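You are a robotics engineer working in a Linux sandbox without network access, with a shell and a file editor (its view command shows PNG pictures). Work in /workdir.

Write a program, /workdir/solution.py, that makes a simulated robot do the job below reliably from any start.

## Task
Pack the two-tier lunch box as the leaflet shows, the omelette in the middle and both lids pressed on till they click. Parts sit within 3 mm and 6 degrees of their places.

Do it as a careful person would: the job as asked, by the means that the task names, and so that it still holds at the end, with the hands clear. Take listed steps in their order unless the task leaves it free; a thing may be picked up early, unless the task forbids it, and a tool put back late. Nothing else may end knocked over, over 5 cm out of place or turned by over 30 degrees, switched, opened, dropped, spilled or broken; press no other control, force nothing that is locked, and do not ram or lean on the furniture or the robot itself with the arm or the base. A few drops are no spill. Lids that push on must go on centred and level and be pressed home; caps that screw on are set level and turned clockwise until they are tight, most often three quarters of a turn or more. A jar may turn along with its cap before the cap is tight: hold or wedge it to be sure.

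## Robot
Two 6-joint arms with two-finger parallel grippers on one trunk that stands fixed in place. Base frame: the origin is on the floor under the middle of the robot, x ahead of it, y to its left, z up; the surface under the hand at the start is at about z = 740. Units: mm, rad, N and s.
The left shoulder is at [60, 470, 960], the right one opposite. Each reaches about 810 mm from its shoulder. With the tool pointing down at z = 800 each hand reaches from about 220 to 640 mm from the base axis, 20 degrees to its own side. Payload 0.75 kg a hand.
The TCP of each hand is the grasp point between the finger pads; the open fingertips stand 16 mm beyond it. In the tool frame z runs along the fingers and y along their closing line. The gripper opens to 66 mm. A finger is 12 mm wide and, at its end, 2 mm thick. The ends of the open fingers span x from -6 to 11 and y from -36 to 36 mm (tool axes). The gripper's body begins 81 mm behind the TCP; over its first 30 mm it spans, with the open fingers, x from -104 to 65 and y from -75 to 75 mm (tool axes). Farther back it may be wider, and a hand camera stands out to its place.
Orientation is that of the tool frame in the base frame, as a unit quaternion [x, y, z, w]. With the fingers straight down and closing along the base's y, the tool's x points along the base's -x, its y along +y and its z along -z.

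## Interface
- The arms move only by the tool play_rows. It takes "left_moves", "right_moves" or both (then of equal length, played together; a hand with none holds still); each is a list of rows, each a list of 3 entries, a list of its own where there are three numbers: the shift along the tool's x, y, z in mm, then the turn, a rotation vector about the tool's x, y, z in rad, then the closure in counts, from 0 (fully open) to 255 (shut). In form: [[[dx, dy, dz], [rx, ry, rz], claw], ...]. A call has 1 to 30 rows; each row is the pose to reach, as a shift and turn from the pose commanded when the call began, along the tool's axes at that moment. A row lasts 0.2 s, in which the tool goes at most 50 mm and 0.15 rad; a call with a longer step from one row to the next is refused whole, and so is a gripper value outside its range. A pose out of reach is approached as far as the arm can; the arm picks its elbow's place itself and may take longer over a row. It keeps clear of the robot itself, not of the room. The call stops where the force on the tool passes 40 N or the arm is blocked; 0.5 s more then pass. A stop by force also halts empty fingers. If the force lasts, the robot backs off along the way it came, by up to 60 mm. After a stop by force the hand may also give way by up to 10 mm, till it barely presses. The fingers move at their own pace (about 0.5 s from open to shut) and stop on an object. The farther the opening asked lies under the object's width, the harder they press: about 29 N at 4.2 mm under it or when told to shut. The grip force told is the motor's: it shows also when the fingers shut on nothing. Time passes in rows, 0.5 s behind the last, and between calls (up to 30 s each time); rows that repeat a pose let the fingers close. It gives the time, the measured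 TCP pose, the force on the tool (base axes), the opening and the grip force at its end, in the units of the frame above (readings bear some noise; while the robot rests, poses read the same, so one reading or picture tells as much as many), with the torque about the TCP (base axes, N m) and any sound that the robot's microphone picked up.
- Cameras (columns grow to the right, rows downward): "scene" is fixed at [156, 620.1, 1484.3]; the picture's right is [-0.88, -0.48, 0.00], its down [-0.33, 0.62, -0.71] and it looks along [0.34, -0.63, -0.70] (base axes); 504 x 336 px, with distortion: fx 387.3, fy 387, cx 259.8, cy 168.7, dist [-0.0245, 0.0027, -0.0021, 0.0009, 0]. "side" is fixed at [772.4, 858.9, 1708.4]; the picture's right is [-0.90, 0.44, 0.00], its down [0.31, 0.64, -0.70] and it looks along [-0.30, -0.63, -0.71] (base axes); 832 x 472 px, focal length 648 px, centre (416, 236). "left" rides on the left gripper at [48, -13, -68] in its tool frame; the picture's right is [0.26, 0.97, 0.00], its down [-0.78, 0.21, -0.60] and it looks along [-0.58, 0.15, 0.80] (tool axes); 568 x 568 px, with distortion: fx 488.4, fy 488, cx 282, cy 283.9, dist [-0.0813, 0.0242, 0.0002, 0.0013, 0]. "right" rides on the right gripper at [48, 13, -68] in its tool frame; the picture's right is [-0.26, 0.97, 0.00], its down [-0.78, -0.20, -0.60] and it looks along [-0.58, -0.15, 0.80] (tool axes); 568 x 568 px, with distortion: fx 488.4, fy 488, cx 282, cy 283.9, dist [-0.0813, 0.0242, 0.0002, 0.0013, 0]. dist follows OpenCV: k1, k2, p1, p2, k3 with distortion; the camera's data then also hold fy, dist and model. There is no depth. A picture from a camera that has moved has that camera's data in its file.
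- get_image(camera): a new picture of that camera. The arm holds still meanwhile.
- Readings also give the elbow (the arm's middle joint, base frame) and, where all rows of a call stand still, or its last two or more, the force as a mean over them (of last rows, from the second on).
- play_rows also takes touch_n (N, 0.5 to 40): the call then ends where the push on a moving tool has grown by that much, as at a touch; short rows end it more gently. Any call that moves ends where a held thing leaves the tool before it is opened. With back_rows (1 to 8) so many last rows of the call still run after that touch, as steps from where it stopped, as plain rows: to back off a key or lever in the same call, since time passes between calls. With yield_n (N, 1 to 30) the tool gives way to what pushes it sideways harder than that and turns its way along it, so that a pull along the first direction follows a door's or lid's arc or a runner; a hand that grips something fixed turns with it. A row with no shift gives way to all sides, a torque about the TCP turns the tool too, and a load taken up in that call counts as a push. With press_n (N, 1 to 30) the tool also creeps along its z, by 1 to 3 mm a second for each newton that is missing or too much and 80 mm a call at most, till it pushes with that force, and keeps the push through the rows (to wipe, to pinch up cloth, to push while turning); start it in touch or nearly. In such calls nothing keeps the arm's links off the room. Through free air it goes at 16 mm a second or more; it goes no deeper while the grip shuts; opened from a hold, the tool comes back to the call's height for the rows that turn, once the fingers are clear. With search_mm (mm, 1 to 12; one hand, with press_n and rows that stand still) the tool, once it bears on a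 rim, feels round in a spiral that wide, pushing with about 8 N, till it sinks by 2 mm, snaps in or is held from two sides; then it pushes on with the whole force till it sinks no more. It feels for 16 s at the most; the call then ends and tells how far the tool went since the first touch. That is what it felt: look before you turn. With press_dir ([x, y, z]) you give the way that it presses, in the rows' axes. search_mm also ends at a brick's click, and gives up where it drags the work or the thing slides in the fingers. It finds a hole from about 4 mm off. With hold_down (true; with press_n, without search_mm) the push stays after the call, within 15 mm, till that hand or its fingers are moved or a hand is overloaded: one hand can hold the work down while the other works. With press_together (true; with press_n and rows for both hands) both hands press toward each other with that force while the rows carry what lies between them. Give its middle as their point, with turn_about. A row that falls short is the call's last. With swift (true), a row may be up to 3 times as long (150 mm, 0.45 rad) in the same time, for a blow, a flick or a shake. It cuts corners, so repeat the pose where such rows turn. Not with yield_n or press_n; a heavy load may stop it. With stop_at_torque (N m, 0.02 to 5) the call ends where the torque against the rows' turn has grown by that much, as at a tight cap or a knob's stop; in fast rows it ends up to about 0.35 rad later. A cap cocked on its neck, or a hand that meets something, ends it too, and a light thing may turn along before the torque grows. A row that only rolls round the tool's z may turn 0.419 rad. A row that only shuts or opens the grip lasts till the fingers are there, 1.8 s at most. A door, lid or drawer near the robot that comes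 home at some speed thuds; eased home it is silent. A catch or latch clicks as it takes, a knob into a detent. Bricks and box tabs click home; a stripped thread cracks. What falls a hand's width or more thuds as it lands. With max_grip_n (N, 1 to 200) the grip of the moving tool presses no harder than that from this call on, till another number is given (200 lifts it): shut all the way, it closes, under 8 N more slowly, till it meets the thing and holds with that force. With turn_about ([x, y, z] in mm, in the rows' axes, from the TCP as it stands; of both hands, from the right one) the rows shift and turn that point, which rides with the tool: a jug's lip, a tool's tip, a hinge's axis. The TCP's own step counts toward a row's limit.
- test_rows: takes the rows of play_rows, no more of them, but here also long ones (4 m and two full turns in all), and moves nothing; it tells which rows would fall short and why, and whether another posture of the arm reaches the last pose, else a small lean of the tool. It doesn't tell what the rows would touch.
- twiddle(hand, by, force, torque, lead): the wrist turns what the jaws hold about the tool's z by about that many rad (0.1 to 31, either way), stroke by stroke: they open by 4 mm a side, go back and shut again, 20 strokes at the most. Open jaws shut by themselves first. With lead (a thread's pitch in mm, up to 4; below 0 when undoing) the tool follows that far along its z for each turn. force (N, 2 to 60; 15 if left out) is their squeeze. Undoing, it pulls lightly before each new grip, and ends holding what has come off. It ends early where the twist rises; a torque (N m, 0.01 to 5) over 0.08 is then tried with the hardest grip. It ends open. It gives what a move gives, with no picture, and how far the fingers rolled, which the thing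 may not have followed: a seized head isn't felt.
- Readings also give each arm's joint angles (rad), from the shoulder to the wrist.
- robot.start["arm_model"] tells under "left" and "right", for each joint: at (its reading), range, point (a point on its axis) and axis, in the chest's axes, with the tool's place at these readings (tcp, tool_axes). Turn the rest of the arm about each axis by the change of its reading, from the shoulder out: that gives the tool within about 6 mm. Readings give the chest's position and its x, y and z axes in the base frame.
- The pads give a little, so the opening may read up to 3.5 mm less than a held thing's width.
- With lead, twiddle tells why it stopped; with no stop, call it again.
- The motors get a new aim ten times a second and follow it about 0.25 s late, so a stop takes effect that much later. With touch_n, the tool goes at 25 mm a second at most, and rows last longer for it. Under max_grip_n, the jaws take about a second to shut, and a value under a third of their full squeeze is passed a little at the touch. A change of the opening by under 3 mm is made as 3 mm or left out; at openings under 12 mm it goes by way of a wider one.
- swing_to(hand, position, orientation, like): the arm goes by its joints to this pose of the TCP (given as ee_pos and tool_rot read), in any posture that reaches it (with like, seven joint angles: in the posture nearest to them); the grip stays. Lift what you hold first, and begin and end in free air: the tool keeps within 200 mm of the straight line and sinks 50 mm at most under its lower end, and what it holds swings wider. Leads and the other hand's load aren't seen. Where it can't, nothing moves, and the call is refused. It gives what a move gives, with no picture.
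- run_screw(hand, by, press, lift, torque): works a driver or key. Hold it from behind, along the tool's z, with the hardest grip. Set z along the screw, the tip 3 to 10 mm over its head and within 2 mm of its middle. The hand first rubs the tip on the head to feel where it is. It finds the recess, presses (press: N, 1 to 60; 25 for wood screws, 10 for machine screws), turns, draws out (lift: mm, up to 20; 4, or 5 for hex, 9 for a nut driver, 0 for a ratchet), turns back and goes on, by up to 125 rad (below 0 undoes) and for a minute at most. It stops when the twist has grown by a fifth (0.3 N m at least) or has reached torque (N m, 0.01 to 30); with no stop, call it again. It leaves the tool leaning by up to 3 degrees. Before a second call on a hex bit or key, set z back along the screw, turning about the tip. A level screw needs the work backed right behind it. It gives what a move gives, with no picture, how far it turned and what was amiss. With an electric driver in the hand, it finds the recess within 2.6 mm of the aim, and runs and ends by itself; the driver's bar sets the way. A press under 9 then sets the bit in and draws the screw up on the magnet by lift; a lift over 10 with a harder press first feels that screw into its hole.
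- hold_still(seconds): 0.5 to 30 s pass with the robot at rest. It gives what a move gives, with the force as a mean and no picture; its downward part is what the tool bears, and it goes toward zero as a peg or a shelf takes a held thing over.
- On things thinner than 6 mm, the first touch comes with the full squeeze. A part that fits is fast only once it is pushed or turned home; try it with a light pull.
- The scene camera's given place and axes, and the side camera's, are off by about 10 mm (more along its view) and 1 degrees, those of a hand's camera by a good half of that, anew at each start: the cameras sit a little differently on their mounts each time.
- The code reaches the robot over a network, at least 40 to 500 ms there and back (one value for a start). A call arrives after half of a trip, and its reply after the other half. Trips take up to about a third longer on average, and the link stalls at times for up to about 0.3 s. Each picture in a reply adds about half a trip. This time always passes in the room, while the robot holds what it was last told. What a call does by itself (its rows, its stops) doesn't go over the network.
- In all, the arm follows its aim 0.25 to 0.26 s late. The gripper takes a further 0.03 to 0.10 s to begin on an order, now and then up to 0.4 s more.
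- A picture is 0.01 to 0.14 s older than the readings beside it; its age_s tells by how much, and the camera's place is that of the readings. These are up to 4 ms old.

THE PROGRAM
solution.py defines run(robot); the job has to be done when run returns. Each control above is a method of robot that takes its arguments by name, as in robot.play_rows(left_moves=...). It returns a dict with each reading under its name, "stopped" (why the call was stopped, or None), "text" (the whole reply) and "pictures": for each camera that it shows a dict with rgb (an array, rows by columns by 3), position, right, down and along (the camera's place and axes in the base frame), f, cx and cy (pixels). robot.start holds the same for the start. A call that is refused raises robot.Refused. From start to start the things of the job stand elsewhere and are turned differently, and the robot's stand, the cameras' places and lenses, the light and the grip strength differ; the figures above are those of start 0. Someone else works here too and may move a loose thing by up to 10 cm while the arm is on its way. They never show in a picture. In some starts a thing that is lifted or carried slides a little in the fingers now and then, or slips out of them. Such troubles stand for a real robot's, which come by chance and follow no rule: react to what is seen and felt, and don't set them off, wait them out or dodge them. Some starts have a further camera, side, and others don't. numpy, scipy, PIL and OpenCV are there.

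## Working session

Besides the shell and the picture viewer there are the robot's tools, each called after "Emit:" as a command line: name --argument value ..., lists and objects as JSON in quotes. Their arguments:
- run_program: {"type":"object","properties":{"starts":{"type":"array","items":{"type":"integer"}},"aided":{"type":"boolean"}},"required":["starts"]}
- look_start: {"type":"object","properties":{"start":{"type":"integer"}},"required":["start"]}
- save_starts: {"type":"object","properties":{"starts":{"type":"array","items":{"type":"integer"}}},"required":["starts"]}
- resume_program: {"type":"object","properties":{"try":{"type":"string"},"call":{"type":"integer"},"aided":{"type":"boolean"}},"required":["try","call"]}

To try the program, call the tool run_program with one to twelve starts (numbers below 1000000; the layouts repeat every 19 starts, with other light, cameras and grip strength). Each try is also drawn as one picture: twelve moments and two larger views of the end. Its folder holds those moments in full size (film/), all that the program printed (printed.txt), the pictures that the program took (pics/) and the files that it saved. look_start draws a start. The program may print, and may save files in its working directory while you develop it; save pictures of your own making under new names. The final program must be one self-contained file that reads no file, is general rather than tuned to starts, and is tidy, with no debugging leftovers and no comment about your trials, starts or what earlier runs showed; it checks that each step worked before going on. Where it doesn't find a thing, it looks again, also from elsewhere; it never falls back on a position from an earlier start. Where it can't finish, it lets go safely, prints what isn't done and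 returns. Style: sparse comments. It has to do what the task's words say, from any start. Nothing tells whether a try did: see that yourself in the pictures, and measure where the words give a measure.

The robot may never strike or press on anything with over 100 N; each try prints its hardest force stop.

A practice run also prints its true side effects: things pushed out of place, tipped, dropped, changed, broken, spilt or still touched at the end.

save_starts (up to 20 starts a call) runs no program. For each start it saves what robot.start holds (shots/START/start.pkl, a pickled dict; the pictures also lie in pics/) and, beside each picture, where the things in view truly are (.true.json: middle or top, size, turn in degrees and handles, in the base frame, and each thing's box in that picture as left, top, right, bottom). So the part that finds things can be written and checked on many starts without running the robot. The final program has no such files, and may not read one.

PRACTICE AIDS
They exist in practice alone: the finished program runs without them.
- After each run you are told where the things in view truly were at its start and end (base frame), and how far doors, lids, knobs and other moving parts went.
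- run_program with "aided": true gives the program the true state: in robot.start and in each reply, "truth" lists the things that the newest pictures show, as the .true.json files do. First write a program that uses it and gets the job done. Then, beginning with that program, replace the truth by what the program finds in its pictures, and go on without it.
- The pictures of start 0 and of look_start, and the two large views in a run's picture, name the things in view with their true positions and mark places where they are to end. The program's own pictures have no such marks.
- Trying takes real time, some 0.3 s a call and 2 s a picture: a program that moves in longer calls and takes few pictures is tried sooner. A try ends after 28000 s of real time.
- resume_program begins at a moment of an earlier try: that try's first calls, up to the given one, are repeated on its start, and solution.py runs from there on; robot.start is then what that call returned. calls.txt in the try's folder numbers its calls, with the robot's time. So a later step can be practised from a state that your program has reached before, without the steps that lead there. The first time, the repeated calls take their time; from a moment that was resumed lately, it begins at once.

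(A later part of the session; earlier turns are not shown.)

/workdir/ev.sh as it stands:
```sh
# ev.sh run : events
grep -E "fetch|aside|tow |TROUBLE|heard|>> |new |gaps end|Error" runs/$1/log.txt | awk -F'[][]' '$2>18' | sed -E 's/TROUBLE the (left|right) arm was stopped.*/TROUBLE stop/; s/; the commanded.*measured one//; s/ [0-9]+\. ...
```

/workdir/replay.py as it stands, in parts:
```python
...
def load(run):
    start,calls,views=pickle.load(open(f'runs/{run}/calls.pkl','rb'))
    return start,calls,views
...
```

Emit:
run_program --starts '[46,47,48,49,50,51,52,53,54,55,56,59]' --aided true

```text
start 46: the program ran to its end; ended at 786 s after 474 calls; force stops 0; side effects: none; picture: runs/012_start46/film.png
truly, at the start (base frame, mm): rice tier middle [505.0, -30.0, 761.0], turned 175.0 degrees; upper tier middle [423.0, 361.0, 756.0], turned -66.0 degrees; divider middle [385.0, 206.0, 770.0], turned 179.0 degrees; divider middle [384.0, 164.0, 770.0], turned 179.0 degrees; bean cup middle [305.0, -58.0, 761.0], turned 6.0 degrees; omelette cup middle [611.0, 69.0, 761.0], turned 142.0 degrees; tomato cup middle [366.0, 80.0, 761.0], turned 158.0 degrees; inner lid middle [499.0, 142.0, 749.0], turned 110.0 degrees; lunch box lid middle [499.0, -178.0, 754.0], turned -62.0 degrees; divider rack middle [385.0, 185.0, 751.0], turned -91.0 degrees
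truly, at the end (base frame, mm): rice tier middle [364.0, -16.0, 761.0], turned -179.0 degrees; upper tier middle [364.0, -17.0, 802.0], turned 2.0 degrees; divider middle [391.0, -16.0, 811.0], turned 91.0 degrees; divider middle [338.0, -18.0, 811.0], turned 92.0 degrees; bean cup middle [418.0, -15.0, 811.0], turned -88.0 degrees; omelette cup middle [365.0, -17.0, 811.0], turned -179.0 degrees; tomato cup middle [311.0, -19.0, 811.0], turned -88.0 degrees; inner lid middle [364.0, -16.0, 785.0], turned -178.0 degrees; lunch box lid middle [364.0, -17.0, 825.0], turned -178.0 degrees; filter spout middle [375.0, 528.0, 811.0], turned -90.0 degrees; divider rack middle [385.0, 184.0, 751.0], turned -91.0 degrees; brass flame ring middle [415.0, -530.0, 747.0], turned 90.0 degrees; spout stand middle [375.0, 575.0, 753.0], turned -90.0 degrees; cartridge stopper middle [375.0, 615.0, 771.0], turned 90.0 degrees; burner head middle [415.0, -625.0, 755.0], turned 90.0 degrees; filter housing middle [550.0, 575.0, 805.0], turned 90.0 degrees
Trouble: the rice isn't where it was.
The lunch box is packed.

start 47: the program ran to its end; ended at 729 s after 402 calls; force stops 0; side effects: none; picture: runs/012_start47/film.png
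truly, at the start (base frame, mm): rice tier middle [556.0, 82.0, 761.0], turned 13.0 degrees; upper tier middle [557.0, 358.0, 756.0], turned -165.0 degrees; divider middle [334.0, 248.0, 770.0], turned -152.0 degrees; divider middle [354.0, 211.0, 770.0], turned -152.0 degrees; bean cup middle [494.0, -69.0, 761.0], turned -81.0 degrees; omelette cup middle [508.0, -212.0, 761.0], turned 81.0 degrees; tomato cup middle [353.0, -170.0, 761.0], turned 14.0 degrees; inner lid middle [346.0, 104.0, 749.0], turned 0.0 degrees; lunch box lid middle [425.0, -219.0, 754.0], turned -90.0 degrees; divider rack middle [344.0, 230.0, 751.0], turned -62.0 degrees; filter spout middle [375.0, 428.0, 811.0], turned -90.0 degrees
truly, at the end (base frame, mm): rice tier middle [368.0, -2.0, 761.0], turned 2.0 degrees; upper tier middle [368.0, -2.0, 802.0], turned -178.0 degrees; divider middle [395.0, -1.0, 811.0], turned -88.0 degrees; divider middle [341.0, -3.0, 811.0], turned 92.0 degrees; bean cup middle [422.0, 1.0, 811.0], turned -88.0 degrees; omelette cup middle [369.0, -1.0, 811.0], turned 92.0 degrees; tomato cup middle [316.0, -3.0, 811.0], turned 2.0 degrees; inner lid middle [368.0, -2.0, 785.0], turned 2.0 degrees; lunch box lid middle [368.0, -2.0, 825.0], turned -178.0 degrees; filter spout middle [375.0, 428.0, 811.0], turned -90.0 degrees; divider rack middle [343.0, 231.0, 751.0], turned -61.0 degrees; spout stand middle [375.0, 475.0, 753.0], turned -90.0 degrees; filter housing middle [550.0, 475.0, 805.0], turned 90.0 degrees; brass flame ring middle [415.0, -630.0, 747.0], turned 90.0 degrees; water filter base middle [504.0, 660.0, 769.0], turned -90.0 degrees
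The lunch box is packed.

start 48: the program ran to its end; ended at 832 s after 445 calls; force stops 0; side effects: none; picture: runs/012_start48/film.png
truly, at the start (base frame, mm): rice tier middle [485.0, -149.0, 761.0], turned -110.0 degrees; upper tier middle [441.0, 223.0, 756.0], turned 1.0 degrees; divider middle [308.0, 161.0, 770.0], turned -176.0 degrees; divider middle [311.0, 119.0, 770.0], turned -176.0 degrees; bean cup middle [308.0, 36.0, 761.0], turned -33.0 degrees; omelette cup middle [456.0, 66.0, 761.0], turned -123.0 degrees; tomato cup middle [315.0, -131.0, 761.0], turned 21.0 degrees; inner lid middle [559.0, 61.0, 749.0], turned 77.0 degrees; lunch box lid middle [546.0, -311.0, 754.0], turned 170.0 degrees; divider rack middle [309.0, 140.0, 751.0], turned -86.0 degrees; filter spout middle [375.0, 378.0, 811.0], turned -90.0 degrees; spout stand middle [375.0, 425.0, 753.0], turned -90.0 degrees; leaflet middle [752.0, -24.0, 873.0], turned -94.0 degrees; filter housing middle [550.0, 425.0, 805.0], turned 90.0 degrees; cartridge stopper middle [375.0, 465.0, 771.0], turned 90.0 degrees
truly, at the end (base frame, mm): rice tier middle [360.0, -15.0, 761.0], turned 165.0 degrees; upper tier middle [361.0, -15.0, 802.0], turned -15.0 degrees; divider middle [387.0, -22.0, 811.0], turned 75.0 degrees; divider middle [334.0, -8.0, 811.0], turned 75.0 degrees; bean cup middle [413.0, -29.0, 811.0], turned -105.0 degrees; omelette cup middle [362.0, -15.0, 811.0], turned -105.0 degrees; tomato cup middle [310.0, 0.0, 811.0], turned -15.0 degrees; inner lid middle [360.0, -15.0, 785.0], turned -15.0 degrees; lunch box lid middle [361.0, -15.0, 825.0], turned 165.0 degrees; filter spout middle [375.0, 378.0, 811.0], turned -90.0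 degrees; cartridge stopper middle [375.0, 465.0, 771.0], turned 90.0 degrees; spout stand middle [375.0, 425.0, 753.0], turned -90.0 degrees; divider rack middle [311.0, 136.0, 751.0], turned -85.0 degrees; filter housing middle [550.0, 425.0, 805.0], turned 90.0 degrees; water filter base middle [504.0, 610.0, 769.0], turned -90.0 degrees; brass flame ring middle [415.0, -680.0, 747.0], turned 90.0 degrees
The lunch box is packed.

start 49: the program ran to its end; ended at 938 s after 423 calls; force stops 0; side effects: none; picture: runs/012_start49/film.png
truly, at the start (base frame, mm): rice tier middle [465.0, -165.0, 761.0], turned 89.0 degrees; upper tier middle [562.0, 225.0, 756.0], turned -60.0 degrees; divider middle [387.0, 182.0, 770.0], turned 177.0 degrees; divider middle [385.0, 140.0, 770.0], turned 177.0 degrees; bean cup middle [337.0, -120.0, 761.0], turned -143.0 degrees; omelette cup middle [602.0, -99.0, 761.0], turned 0.0 degrees; tomato cup middle [518.0, -316.0, 761.0], turned 175.0 degrees; inner lid middle [437.0, 21.0, 749.0], turned -175.0 degrees; lunch box lid middle [354.0, -335.0, 754.0], turned 176.0 degrees; divider rack middle [386.0, 161.0, 751.0], turned -93.0 degrees; filter spout middle [375.0, 328.0, 811.0], turned -90.0 degrees; spout stand middle [375.0, 375.0, 753.0], turned -90.0 degrees
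truly, at the end (base frame, mm): rice tier middle [370.0, 8.0, 761.0], turned 151.0 degrees; upper tier middle [370.0, 9.0, 802.0], turned -29.0 degrees; divider middle [394.0, -4.0, 811.0], turned 61.0 degrees; divider middle [346.0, 22.0, 811.0], turned 61.0 degrees; bean cup middle [418.0, -17.0, 811.0], turned -29.0 degrees; omelette cup middle [370.0, 9.0, 811.0], turned -29.0 degrees; tomato cup middle [323.0, 36.0, 811.0], turned -29.0 degrees; inner lid middle [370.0, 8.0, 785.0], turned 151.0 degrees; lunch box lid middle [370.0, 9.0, 825.0], turned -29.0 degrees; filter spout middle [375.0, 328.0, 811.0], turned -90.0 degrees; cartridge stopper middle [375.0, 415.0, 771.0], turned 90.0 degrees; spout stand middle [375.0, 375.0, 753.0], turned -90.0 degrees; filter housing middle [550.0, 375.0, 805.0], turned 90.0 degrees; divider rack middle [387.0, 160.0, 751.0], turned -93.0 degrees
The lunch box is packed.

start 50: the program ran to its end; ended at 802 s after 479 calls; force stops 0; side effects: none; picture: runs/012_start50/film.png
truly, at the start (base frame, mm): rice tier middle [466.0, 11.0, 761.0], turned -63.0 degrees; upper tier middle [553.0, 248.0, 756.0], turned 1.0 degrees; divider middle [389.0, 284.0, 770.0], turned 163.0 degrees; divider middle [377.0, 244.0, 770.0], turned 163.0 degrees; bean cup middle [354.0, -222.0, 761.0], turned -98.0 degrees; omelette cup middle [422.0, -195.0, 761.0], turned 71.0 degrees; tomato cup middle [319.0, -85.0, 761.0], turned -177.0 degrees; inner lid middle [492.0, 155.0, 749.0], turned -177.0 degrees; lunch box lid middle [597.0, -178.0, 754.0], turned 76.0 degrees; divider rack middle [383.0, 264.0, 751.0], turned -107.0 degrees; filter spout middle [375.0, 428.0, 811.0], turned -90.0 degrees
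truly, at the end (base frame, mm): rice tier middle [371.0, 1.0, 761.0], turned -31.0 degrees; upper tier middle [371.0, 0.0, 802.0], turned -30.0 degrees; divider middle [394.0, -13.0, 811.0], turned 60.0 degrees; divider middle [348.0, 14.0, 811.0], turned 60.0 degrees; bean cup middle [417.0, -27.0, 811.0], turned -120.0 degrees; omelette cup middle [468.0, -214.0, 762.0], turned 69.0 degrees; tomato cup middle [319.0, -85.0, 761.0], turned -177.0 degrees; inner lid middle [371.0, 1.0, 785.0], turned 150.0 degrees; lunch box lid middle [597.0, -178.0, 754.0], turned 76.0 degrees; filter spout middle [375.0, 428.0, 811.0], turned -90.0 degrees; divider rack middle [384.0, 264.0, 751.0], turned -108.0 degrees; spout stand middle [375.0, 475.0, 753.0], turned -90.0 degrees; filter housing middle [550.0, 475.0, 805.0], turned 90.0 degrees; brass flame ring middle [415.0, -630.0, 747.0], turned 90.0 degrees
Trouble: the right arm was stopped: stopped in row 5 (right hand): the held thing left the tool; the commanded pose is now the measured one.
Trouble: can't find the omelette.
Trouble: can't find the omelette.
Trouble: can't find the omelette.
Trouble: can't find the omelette.
Trouble: can't find the omelette.
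Not packed: omelette, tomato, lid.

start 51: the program ran to its end; ended at 720 s after 404 calls; force stops 0; side effects: none; picture: runs/012_start51/film.png
truly, at the start (base frame, mm): rice tier middle [480.0, 143.0, 761.0], turned 178.0 degrees; upper tier middle [470.0, 390.0, 756.0], turned -96.0 degrees; divider middle [293.0, 224.0, 770.0], turned -159.0 degrees; divider middle [308.0, 184.0, 770.0], turned -159.0 degrees; bean cup middle [339.0, 64.0, 761.0], turned -119.0 degrees; omelette cup middle [295.0, -54.0, 761.0], turned 134.0 degrees; tomato cup middle [331.0, -134.0, 761.0], turned -137.0 degrees; inner lid middle [571.0, 223.0, 749.0], turned -177.0 degrees; lunch box lid middle [552.0, -15.0, 754.0], turned -133.0 degrees; filter spout middle [375.0, 528.0, 811.0], turned -90.0 degrees; divider rack middle [301.0, 204.0, 751.0], turned -69.0 degrees; filter housing middle [550.0, 575.0, 805.0], turned 90.0 degrees; spout stand middle [375.0, 575.0, 753.0], turned -90.0 degrees; cartridge stopper middle [375.0, 615.0, 771.0], turned 90.0 degrees
truly, at the end (base frame, mm): rice tier middle [359.0, 19.0, 761.0], turned 150.0 degrees; upper tier middle [359.0, 19.0, 802.0], turned -30.0 degrees; divider middle [336.0, 32.0, 811.0], turned 60.0 degrees; divider middle [383.0, 5.0, 811.0], turned 60.0 degrees; bean cup middle [313.0, 46.0, 811.0], turned -30.0 degrees; omelette cup middle [360.0, 20.0, 811.0], turned 60.0 degrees; tomato cup middle [407.0, -8.0, 811.0], turned 150.0 degrees; inner lid middle [359.0, 19.0, 785.0], turned 150.0 degrees; lunch box lid middle [359.0, 19.0, 825.0], turned 150.0 degrees; filter spout middle [375.0, 528.0, 811.0], turned -90.0 degrees; divider rack middle [302.0, 203.0, 751.0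], turned -69.0 degrees; brass flame ring middle [415.0, -530.0, 747.0], turned 90.0 degrees; spout stand middle [375.0, 575.0, 753.0], turned -90.0 degrees; cartridge stopper middle [375.0, 615.0, 771.0], turned 90.0 degrees; filter housing middle [550.0, 575.0, 805.0], turned 90.0 degrees; burner head middle [415.0, -625.0, 755.0], turned 90.0 degrees
The lunch box is packed.

start 52: the program ran to its end; ended at 698 s after 382 calls; force stops 0; side effects: none; picture: runs/012_start52/film.png
truly, at the start (base frame, mm): rice tier middle [361.0, 74.0, 761.0], turned -153.0 degrees; upper tier middle [524.0, 98.0, 756.0], turned 93.0 degrees; divider middle [300.0, 368.0, 770.0], turned 176.0 degrees; divider middle [297.0, 326.0, 770.0], turned 176.0 degrees; bean cup middle [486.0, -146.0, 761.0], turned -126.0 degrees; omelette cup middle [343.0, 231.0, 761.0], turned 50.0 degrees; tomato cup middle [346.0, -155.0, 761.0], turned -9.0 degrees; inner lid middle [487.0, 290.0, 749.0], turned -14.0 degrees; lunch box lid middle [501.0, -48.0, 754.0], turned 177.0 degrees; divider rack middle [298.0, 347.0, 751.0], turned -94.0 degrees; filter spout middle [325.0, 528.0, 811.0], turned -90.0 degrees; leaflet middle [722.0, 111.0, 873.0], turned -96.0 degrees; filter housing middle [500.0, 575.0, 805.0], turned 90.0 degrees; spout stand middle [325.0, 575.0, 753.0], turned -90.0 degrees
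truly, at the end (base frame, mm): rice tier middle [281.0, -3.0, 761.0], turned 90.0 degrees; upper tier middle [281.0, -2.0, 802.0], turned 90.0 degrees; divider middle [281.0, 25.0, 811.0], turned 180.0 degrees; divider middle [281.0, -30.0, 811.0], turned 180.0 degrees; bean cup middle [281.0, -55.0, 811.0], turned -90.0 degrees; omelette cup middle [281.0, -4.0, 811.0], turned 0.0 degrees; tomato cup middle [282.0, 51.0, 811.0], turned 0.0 degrees; inner lid middle [281.0, -3.0, 785.0], turned -90.0 degrees; lunch box lid middle [281.0, -2.0, 825.0], turned 90.0 degrees; divider rack middle [300.0, 345.0, 751.0], turned -93.0 degrees; filter spout middle [325.0, 528.0, 811.0], turned -90.0 degrees; brass flame ring middle [365.0, -530.0, 747.0], turned 90.0 degrees; spout stand middle [325.0, 575.0, 753.0], turned -90.0 degrees; cartridge stopper middle [325.0, 615.0, 771.0], turned 90.0 degrees; filter housing middle [500.0, 575.0, 805.0], turned 90.0 degrees; enamel drip dish middle [500.0, -585.0, 749.0], turned 90.0 degrees
The lunch box is packed.

start 53: the program ran to its end; ended at 1070 s after 585 calls; force stops 0; side effects: none; picture: runs/012_start53/film.png
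truly, at the start (base frame, mm): rice tier middle [463.0, 95.0, 761.0], turned -3.0 degrees; upper tier middle [598.0, 308.0, 756.0], turned 175.0 degrees; divider middle [454.0, 270.0, 770.0], turned 155.0 degrees; divider middle [437.0, 231.0, 770.0], turned 155.0 degrees; bean cup middle [366.0, -118.0, 761.0], turned -115.0 degrees; omelette cup middle [507.0, -118.0, 761.0], turned 109.0 degrees; tomato cup middle [515.0, -238.0, 761.0], turned -43.0 degrees; inner lid middle [640.0, 93.0, 749.0], turned -98.0 degrees; lunch box lid middle [624.0, -112.0, 754.0], turned -89.0 degrees; divider rack middle [446.0, 251.0, 751.0], turned -115.0 degrees; filter spout middle [425.0, 428.0, 811.0], turned -90.0 degrees
truly, at the end (base frame, mm): rice tier middle [355.0, 29.0, 761.0], turned -91.0 degrees; upper tier middle [355.0, 29.0, 802.0], turned 89.0 degrees; divider middle [356.0, 56.0, 811.0], turned 179.0 degrees; divider middle [356.0, 2.0, 811.0], turned 179.0 degrees; bean cup middle [355.0, -26.0, 811.0], turned -91.0 degrees; omelette cup middle [356.0, 27.0, 811.0], turned 180.0 degrees; tomato cup middle [356.0, 81.0, 811.0], turned 0.0 degrees; inner lid middle [355.0, 29.0, 785.0], turned 89.0 degrees; lunch box lid middle [355.0, 29.0, 825.0], turned -91.0 degrees; filter spout middle [425.0, 428.0, 811.0], turned -90.0 degrees; divider rack middle [450.0, 246.0, 751.0], turned -113.0 degrees; spout stand middle [425.0, 475.0, 753.0], turned -90.0 degrees; cartridge stopper middle [425.0, 515.0, 771.0], turned 90.0 degrees; filter housing middle [600.0, 475.0, 805.0], turned 90.0 degrees; brass flame ring middle [465.0, -630.0, 747.0], turned 90.0 degrees
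Trouble: the rice isn't where it was.
Trouble: the tomato doesn't sit right.
Trouble: the fingers met something at the lid.
The lunch box is packed.

start 54: the program ran to its end; ended at 724 s after 374 calls; force stops 0; side effects: none; picture: runs/012_start54/film.png
truly, at the start (base frame, mm): rice tier middle [525.0, 30.0, 761.0], turned 27.0 degrees; upper tier middle [539.0, 287.0, 756.0], turned 31.0 degrees; divider middle [328.0, 237.0, 770.0], turned 176.0 degrees; divider middle [325.0, 195.0, 770.0], turned 176.0 degrees; bean cup middle [302.0, -66.0, 761.0], turned -79.0 degrees; omelette cup middle [369.0, -68.0, 761.0], turned -169.0 degrees; tomato cup middle [427.0, -155.0, 761.0], turned 148.0 degrees; inner lid middle [502.0, 147.0, 749.0], turned -175.0 degrees; lunch box lid middle [526.0, -199.0, 754.0], turned -104.0 degrees; divider rack middle [327.0, 216.0, 751.0], turned -94.0 degrees; filter spout middle [375.0, 428.0, 811.0], turned -90.0 degrees; spout stand middle [375.0, 475.0, 753.0], turned -90.0 degrees
truly, at the end (base frame, mm): rice tier middle [363.0, 38.0, 761.0], turned 2.0 degrees; upper tier middle [363.0, 38.0, 802.0], turned 2.0 degrees; divider middle [337.0, 37.0, 811.0], turned 92.0 degrees; divider middle [390.0, 39.0, 811.0], turned 92.0 degrees; bean cup middle [418.0, 39.0, 811.0], turned -89.0 degrees; omelette cup middle [365.0, 38.0, 811.0], turned -179.0 degrees; tomato cup middle [310.0, 36.0, 811.0], turned 92.0 degrees; inner lid middle [363.0, 38.0, 785.0], turned -178.0 degrees; lunch box lid middle [364.0, 38.0, 826.0], turned -178.0 degrees; filter spout middle [375.0, 428.0, 811.0], turned -90.0 degrees; divider rack middle [329.0, 213.0, 751.0], turned -94.0 degrees; filter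 housing middle [550.0, 475.0, 805.0], turned 90.0 degrees; brass flame ring middle [415.0, -630.0, 747.0], turned 90.0 degrees; water filter base middle [504.0, 660.0, 769.0], turned -90.0 degrees
The lunch box is packed.

start 55: the program ran to its end; ended at 770 s after 389 calls; force stops 0; side effects: none; picture: runs/012_start55/film.png
truly, at the start (base frame, mm): rice tier middle [526.0, 18.0, 761.0], turned -12.0 degrees; upper tier middle [608.0, 324.0, 756.0], turned -117.0 degrees; divider middle [324.0, 202.0, 770.0], turned -147.0 degrees; divider middle [347.0, 167.0, 770.0], turned -147.0 degrees; bean cup middle [303.0, -39.0, 761.0], turned 149.0 degrees; omelette cup middle [362.0, -270.0, 761.0], turned -4.0 degrees; tomato cup middle [290.0, -225.0, 761.0], turned 109.0 degrees; inner lid middle [510.0, 121.0, 749.0], turned 174.0 degrees; lunch box lid middle [435.0, -134.0, 754.0], turned -121.0 degrees; divider rack middle [335.0, 185.0, 751.0], turned -57.0 degrees; filter spout middle [375.0, 428.0, 811.0], turned -90.0 degrees; spout stand middle [375.0, 475.0, 753.0], turned -90.0 degrees
truly, at the end (base frame, mm): rice tier middle [358.0, 27.0, 761.0], turned -32.0 degrees; upper tier middle [359.0, 27.0, 802.0], turned -32.0 degrees; divider middle [382.0, 13.0, 811.0], turned 58.0 degrees; divider middle [336.0, 42.0, 811.0], turned 59.0 degrees; bean cup middle [312.0, 57.0, 811.0], turned -121.0 degrees; omelette cup middle [358.0, 27.0, 811.0], turned 58.0 degrees; tomato cup middle [406.0, -1.0, 811.0], turned 58.0 degrees; inner lid middle [358.0, 27.0, 785.0], turned 149.0 degrees; lunch box lid middle [358.0, 27.0, 826.0], turned -32.0 degrees; filter spout middle [375.0, 428.0, 811.0], turned -90.0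 degrees; spout stand middle [375.0, 475.0, 753.0], turned -90.0 degrees; cartridge stopper middle [375.0, 515.0, 771.0], turned 90.0 degrees; divider rack middle [339.0, 180.0, 751.0], turned -56.0 degrees; filter housing middle [550.0, 475.0, 805.0], turned 90.0 degrees; brass flame ring middle [415.0, -630.0, 747.0], turned 90.0 degrees; water filter base middle [504.0, 660.0, 769.0], turned -90.0 degrees
The lunch box is packed.

start 56: the program ran to its end; ended at 855 s after 465 calls; force stops 0; side effects: none; picture: runs/012_start56/film.png
truly, at the start (base frame, mm): rice tier middle [499.0, -49.0, 761.0], turned 86.0 degrees; upper tier middle [520.0, 316.0, 756.0], turned -120.0 degrees; divider middle [337.0, 162.0, 770.0], turned 163.0 degrees; divider middle [325.0, 121.0, 770.0], turned 163.0 degrees; bean cup middle [420.0, -15.0, 761.0], turned -19.0 degrees; omelette cup middle [315.0, -107.0, 761.0], turned 177.0 degrees; tomato cup middle [315.0, -14.0, 761.0], turned 133.0 degrees; inner lid middle [523.0, 132.0, 749.0], turned 19.0 degrees; lunch box lid middle [367.0, -212.0, 754.0], turned 6.0 degrees; divider rack middle [331.0, 141.0, 751.0], turned -107.0 degrees; filter spout middle [375.0, 428.0, 811.0], turned -90.0 degrees
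truly, at the end (base frame, mm): rice tier middle [368.0, 8.0, 761.0], turned 1.0 degrees; upper tier middle [368.0, 8.0, 802.0], turned 1.0 degrees; divider middle [395.0, 8.0, 811.0], turned 91.0 degrees; divider middle [341.0, 8.0, 811.0], turned 91.0 degrees; bean cup middle [315.0, 7.0, 811.0], turned -179.0 degrees; omelette cup middle [368.0, 8.0, 811.0], turned 91.0 degrees; tomato cup middle [422.0, 9.0, 811.0], turned -179.0 degrees; inner lid middle [368.0, 8.0, 785.0], turned 1.0 degrees; lunch box lid middle [368.0, 8.0, 825.0], turned 1.0 degrees; filter spout middle [375.0, 428.0, 811.0], turned -90.0 degrees; spout stand middle [375.0, 475.0, 753.0], turned -90.0 degrees; divider rack middle [331.0, 142.0, 751.0], turned -107.0 degrees; filter housing middle [550.0, 475.0, 805.0], turned 90.0 degrees; brass flame ring middle [415.0, -630.0, 747.0], turned 90.0 degrees; water filter base middle [504.0, 660.0, 769.0], turned -90.0 degrees
Trouble: the right arm was stopped: stopped in row 6 (right hand): the held thing left the tool; the commanded pose is now the measured one.
Trouble: the left arm was stopped: stopped in row 12 (left hand): the held thing left the tool; the commanded pose is now the measured one.
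Trouble: the tomato has slipped out.
The lunch box is packed.

start 59: the program ran to its end; ended at 278 s after 124 calls; force stops 0; side effects: none; picture: runs/012_start59/film.png
truly, at the start (base frame, mm): rice tier middle [552.0, -133.0, 761.0], turned -48.0 degrees; upper tier middle [562.0, 240.0, 756.0], turned 101.0 degrees; divider middle [410.0, 165.0, 770.0], turned -151.0 degrees; divider middle [430.0, 128.0, 770.0], turned -151.0 degrees; bean cup middle [689.0, -284.0, 761.0], turned 158.0 degrees; omelette cup middle [526.0, 19.0, 761.0], turned -8.0 degrees; tomato cup middle [403.0, -109.0, 761.0], turned 24.0 degrees; inner lid middle [621.0, 100.0, 749.0], turned 178.0 degrees; lunch box lid middle [471.0, -272.0, 754.0], turned 3.0 degrees; divider rack middle [420.0, 147.0, 751.0], turned -61.0 degrees; filter spout middle [475.0, 378.0, 811.0], turned -90.0 degrees; spout stand middle [475.0, 425.0, 753.0], turned -90.0 degrees
truly, at the end (base frame, mm): rice tier middle [390.0, -8.0, 761.0], turned 89.0 degrees; upper tier middle [562.0, 240.0, 756.0], turned 101.0 degrees; divider middle [410.0, 165.0, 770.0], turned -151.0 degrees; divider middle [430.0, 128.0, 770.0], turned -151.0 degrees; bean cup middle [689.0, -284.0, 761.0], turned 158.0 degrees; omelette cup middle [526.0, 19.0, 761.0], turned -8.0 degrees; tomato cup middle [370.0, -170.0, 761.0], turned 29.0 degrees; inner lid middle [623.0, 71.0, 749.0], turned -180.0 degrees; lunch box lid middle [471.0, -272.0, 754.0], turned 3.0 degrees; filter spout middle [475.0, 378.0, 811.0], turned -90.0 degrees; cartridge stopper middle [475.0, 465.0, 771.0], turned 90.0 degrees; spout stand middle [475.0, 425.0, 753.0], turned -90.0 degrees; divider rack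 middle [420.0, 147.0, 751.0], turned -61.0 degrees; filter housing middle [650.0, 425.0, 805.0], turned 90.0 degrees
Trouble: the tomato isn't where it was.
Trouble: the rice isn't where it was.
Trouble: the left arm was stopped: stopped in row 6 (left hand): the held thing left the tool; the commanded pose is now the measured one.
Trouble: no room for the inner.
Trouble: no room for the inner.
Trouble: no room for the inner.
Not packed: inner, upper, divider1, divider2, bean, omelette, tomato, lid.
```

```bash
cd /workdir && for s in 46 47 48 49 50 51 52 53 54 55 56 59; do echo "== $s"; sh ev.sh 012_start$s | sed -E 's/\[ ?-?[0-9. -]+\]//g; s/  +/ /g' | cut -c1-1500; done
```

```text
== 46
 fetch rice right; TROUBLE the rice isn't where it was; new rice ; fetch rice right; fetch inner left; try0; try1; try2; >> None ['heard: snap']; fetch upper left; try0; fetch divider1 left; try0; fetch divider2 left; try0; fetch bean right; try0; aside omelette left; fetch omelette left; try0; fetch tomato left; try0; fetch lid right; try0; >> None ['heard: snap'];
== 47
 fetch inner left; try0; >> None ['heard: snap']; fetch upper left; try0; try1; fetch divider1 left; try0; fetch divider2 left; try0; fetch bean right; try0; fetch omelette right; try0; fetch tomato right; try0; fetch lid right; try0; >> None ['heard: snap'];
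== 48
 fetch rice right; aside inner right; fetch inner right; try0; try1; >> None ['heard: snap']; fetch upper left; try0; fetch divider1 left; try0; try1; fetch divider2 left; try0; fetch bean right; try0; fetch omelette left; try0; fetch tomato right; try0; fetch lid right; try0; >> None ['heard: snap'];
== 49
 fetch rice right; fetch inner left; try0; >> None ['heard: snap']; fetch upper left; try0; fetch divider1 left; try0; fetch divider2 left; try0; fetch bean right; try0; fetch omelette right; try0; try1; fetch tomato right; try0; fetch lid right; try0; >> None ['heard: snap'];
== 50
 fetch inner left; try0; >> None ['heard: snap']; fetch upper left; try0; fetch divider1 left; try0; fetch divider2 left; try0; fetch bean right; try0; fetch omelette right; >> stopped in row 5 (right hand): the held thing left the tool']; TROUBLE stop; TROUBLE can't find the omelette; TROUBLE can't find the omelette; TROUBLE can't find the omelette; TROUBLE can't find the omelette; TROUBLE can't find the omelette;
== 51
 fetch rice left; fetch inner left; try0; >> None ['heard: snap']; fetch upper left; try0; fetch divider1 left; try0; fetch divider2 left; try0; try1; fetch bean right; try0; fetch omelette right; try0; fetch tomato right; try0; fetch lid right; try0; >> None ['heard: snap'];
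== 52
 fetch inner left; try0; >> None ['heard: snap']; fetch upper left; try0; fetch divider1 left; try0; fetch divider2 left; try0; fetch bean right; try0; fetch omelette left; try0; fetch tomato right; try0; fetch lid right; try0; >> None ['heard: snap'];
== 53
 TROUBLE the rice isn't where it was; new rice ; fetch rice left; tow inner left; tow z 752.6 err F open 28.0; new inner ; tow inner left; tow z 755.7 err F open 28.0; new inner ; aside inner left; fetch inner left; try0; >> None ['heard: snap']; fetch upper left; try0; fetch divider1 left; try0; fetch divider2 left; try0; fetch bean right; try0; fetch omelette right; try0; try1; fetch tomato right; try0; try1; try2; TROUBLE the tomato doesn't sit right; fetch tomato left; try0; aside lid right; TROUBLE the fingers met something at the lid; aside lid right; fetch lid right; try0; >> None ['heard: snap'];
== 54
 fetch inner left; try0; >> None ['heard: snap']; fetch upper left; try0; fetch divider1 left; try0; fetch divider2 left; try0; fetch bean left; try0; fetch omelette right; try0; fetch tomato right; try0; fetch lid right; try0; >> None ['heard: snap'];
== 55
 fetch inner left; try0; >> None ['heard: snap']; fetch upper left; try0; fetch divider1 left; try0; fetch divider2 left; try0; fetch bean left; try0; fetch omelette right; try0; try1; fetch tomato right; try0; fetch lid right; try0; >> None ['heard: snap'];
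== 56
 >> stopped in row 6 (right hand): the held thing left the tool']; TROUBLE stop; new bean ; aside tomato left; >> stopped in row 12 (left hand): the held thing left the tool']; TROUBLE stop; TROUBLE the tomato has slipped out; new tomato ; aside tomato left; fetch rice right; fetch inner left; try0; >> None ['heard: snap']; fetch upper left; try0; fetch divider1 left; try0; fetch divider2 left; try0; fetch bean right; try0; fetch omelette right; try0; fetch tomato left; try0; try1; fetch lid right; try0; >> None ['heard: snap'];
== 59
 TROUBLE the tomato isn't where it was; new tomato ; fetch rice right; fetch inner left; TROUBLE the rice isn't where it was; new rice ; >> stopped in row 6 (left hand): the held thing left the tool']; TROUBLE stop; new inner ; fetch rice right; TROUBLE no room for the inner; TROUBLE no room for the inner; TROUBLE no room for the inner;
```

View /workdir/runs/012_start50/film.png

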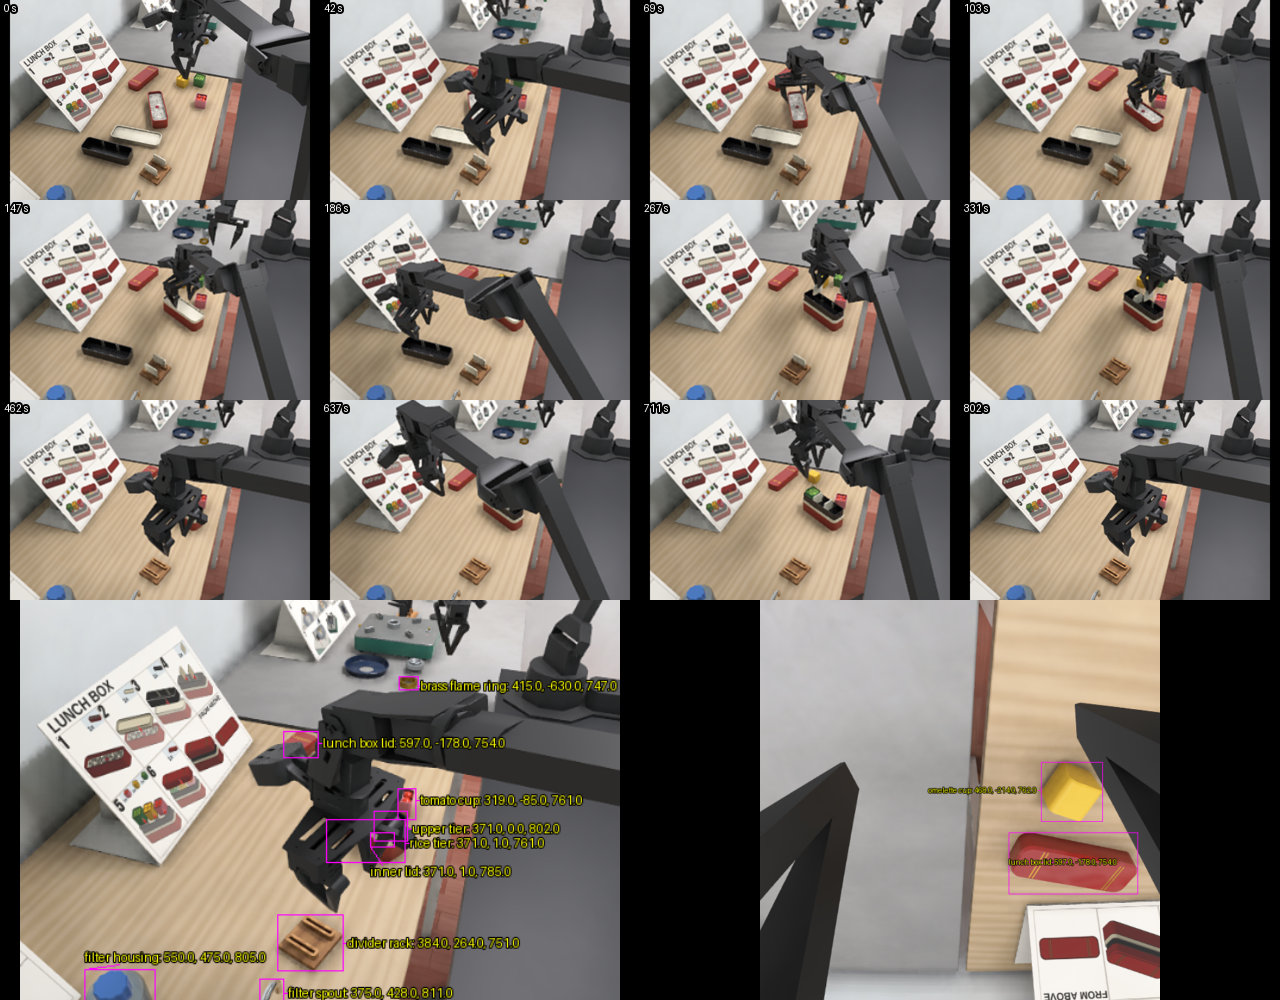

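```bash
cd /workdir && cat > drops.py <<'E'
import sys,pickle,numpy as np
for run in sys.argv[1:]:
    start,calls,views=pickle.load(open(f'runs/{run}/calls.pkl','rb'))
    for i,(n,kw,r) in enumerate(calls):
        if n=='play_rows' and 'left the tool' in (r['stopped'] or ''):
            print(run)
            j=i
            while not (calls[j][0]=='play_rows' and 'max_grip_n' in calls[j][1]): j-=1
            for k in range(j,i+1):
                n,kw,r=calls[k]
                if n!='play_rows': print('   img'); continue
                h='left' if 'left_moves' in kw else 'right'
                print('  ',k+1,h[0],len(kw[h+'_moves']),'t',r['clock'],r[h+'_ee_pos'],'w',r[h+'_grip_width'],r[h+'_grip_force'],(r['stopped'] or '')[:20],[l[:60] for l in r['text'].split('\n') if l.startswith('heard')])
E
python drops.py 010_start39 010_start44 012_start50 012_start56 012_start59
```

```text
010_start39
   145 l 2 t 317.4 [439.4, 224.4, 769.4] w 51.1 18.6  []
   146 l 15 t 321.2 [438.6, 224.6, 791.5] w 51.1 18.9  []
   img
   148 l 4 t 323.9 [437.6, 225.4, 847.5] w 51.1 18.5  []
   149 l 21 t 328.3 [442.7, 86.3, 849.8] w 0.0 13.1 stopped in row 12 (l []
010_start39
   166 l 2 t 357.8 [394.6, 139.0, 771.0] w 51.1 19.1  []
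   167 l 12 t 361.1 [393.7, 138.6, 792.3] w 51.1 19.3  []
   img
   169 l 4 t 364.0 [393.1, 139.6, 851.4] w 35.9 0.0 stopped in row 4 (le []
010_start39
   476 r 2 t 942.2 [388.8, -318.2, 762.5] w 57.4 19.2  []
   477 r 14 t 945.9 [389.0, -317.9, 786.4] w 57.4 19.4  []
   img
   479 r 6 t 948.6 [389.3, -318.6, 855.2] w 33.7 0.1 stopped in row 4 (ri []
010_start44
   66 l 2 t 173.5 [532.3, 189.8, 763.5] w 57.4 20.9  []
   67 l 12 t 176.8 [531.5, 190.0, 783.2] w 57.4 20.3  []
   img
   69 l 5 t 179.7 [529.3, 190.9, 841.7] w 57.4 20.4  []
   70 l 30 t 182.4 [503.2, 156.3, 845.4] w 3.4 0.1 stopped in row 6 (le []
010_start44
   146 l 2 t 340.4 [469.6, 114.3, 764.1] w 57.3 21.4  []
   147 l 15 t 345.2 [473.1, 112.9, 789.8] w 3.4 0.0 stopped in row 15 (l []
010_start44
   456 r 2 t 955.7 [521.1, -263.0, 762.7] w 57.4 20.7  []
   457 r 17 t 960.1 [520.4, -262.1, 784.6] w 57.4 20.6  []
   img
   459 r 6 t 963.4 [516.3, -262.6, 884.4] w 37.2 0.2 stopped in row 6 (ri ['heard: thud']
012_start50
   254 r 2 t 439.2 [423.3, -189.7, 785.8] w 43.4 12.5  []
   255 r 16 t 443.0 [422.5, -190.3, 807.0] w 43.4 12.2  []
   img
   257 r 6 t 444.8 [422.0, -191.7, 893.3] w 28.2 0.1 stopped in row 5 (ri []
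012_start56
   28 r 2 t 80.6 [423.0, -19.3, 782.2] w 43.5 10.2  []
   29 r 16 t 84.5 [422.9, -19.0, 801.3] w 43.5 10.6  []
   img
   31 r 5 t 86.9 [422.8, -19.1, 858.4] w 43.5 10.9  []
   32 r 17 t 91.0 [408.0, -109.4, 861.4] w 43.5 10.7  []
   33 r 4 t 92.4 [408.1, -109.7, 807.2] w 43.5 10.9  []
   img
   35 r 6 t 94.9 [410.7, -107.0, 797.8] w 31.9 0.2 stopped in row 6 (ri []
012_start56
   52 l 2 t 127.0 [318.9, -11.8, 787.5] w 43.5 9.8  []
   53 l 12 t 130.1 [318.9, -11.7, 811.1] w 39.7 0.0 stopped in row 12 (l []
012_start59
   64 l 2 t 145.9 [591.6, 95.4, 766.9] w 57.3 20.8  []
   65 l 16 t 149.7 [591.8, 93.4, 789.1] w 57.3 20.8  []
   img
   67 l 4 t 151.3 [592.1, 92.9, 844.2] w 57.3 20.6  []
   68 l 30 t 157.9 [484.9, 36.2, 843.5] w 57.3 20.9  []
   69 l 29 t 164.2 [389.4, 18.9, 839.9] w 57.3 20.7  []
   70 l 2 t 165.2 [390.7, 16.3, 831.4] w 57.3 20.9  []
   71 r 13 t 168.3 [331.4, -167.9, 920.2] w 65.9 0.0  []
   img
   img
   74 l 3 t 170.5 [390.1, 16.0, 830.6] w 57.3 20.5  []
   75 r 3 t 171.6 [331.7, -167.4, 920.5] w 65.9 0.0  []
   76 l 2 t 172.6 [390.8, 17.7, 841.2] w 57.3 20.7  []
   77 l 25 t 178.2 [420.2, 343.7, 990.6] w 57.3 21.0  []
   78 r 16 t 181.9 [317.3, -28.4, 990.0] w 65.9 0.1  []
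   img
   80 r 5 t 184.5 [309.9, -41.3, 1052.6] w 65.9 0.0  []
   81 r 16 t 188.3 [297.6, -341.1, 1052.5] w 65.9 0.0  []
   82 r 5 t 189.8 [297.9, -340.3, 990.7] w 65.9 0.0  []
   83 l 30 t 196.4 [584.4, 137.7, 912.0] w 57.3 21.0  []
   84 l 7 t 198.5 [592.8, 94.8, 882.7] w 57.3 20.7  []
   85 l 6 t 200.3 [591.5, 95.1, 789.1] w 57.3 20.6  []
   img
   87 l 6 t 202.9 [593.6, 95.0, 771.8] w 0.0 16.3 stopped in row 6 (le []
```

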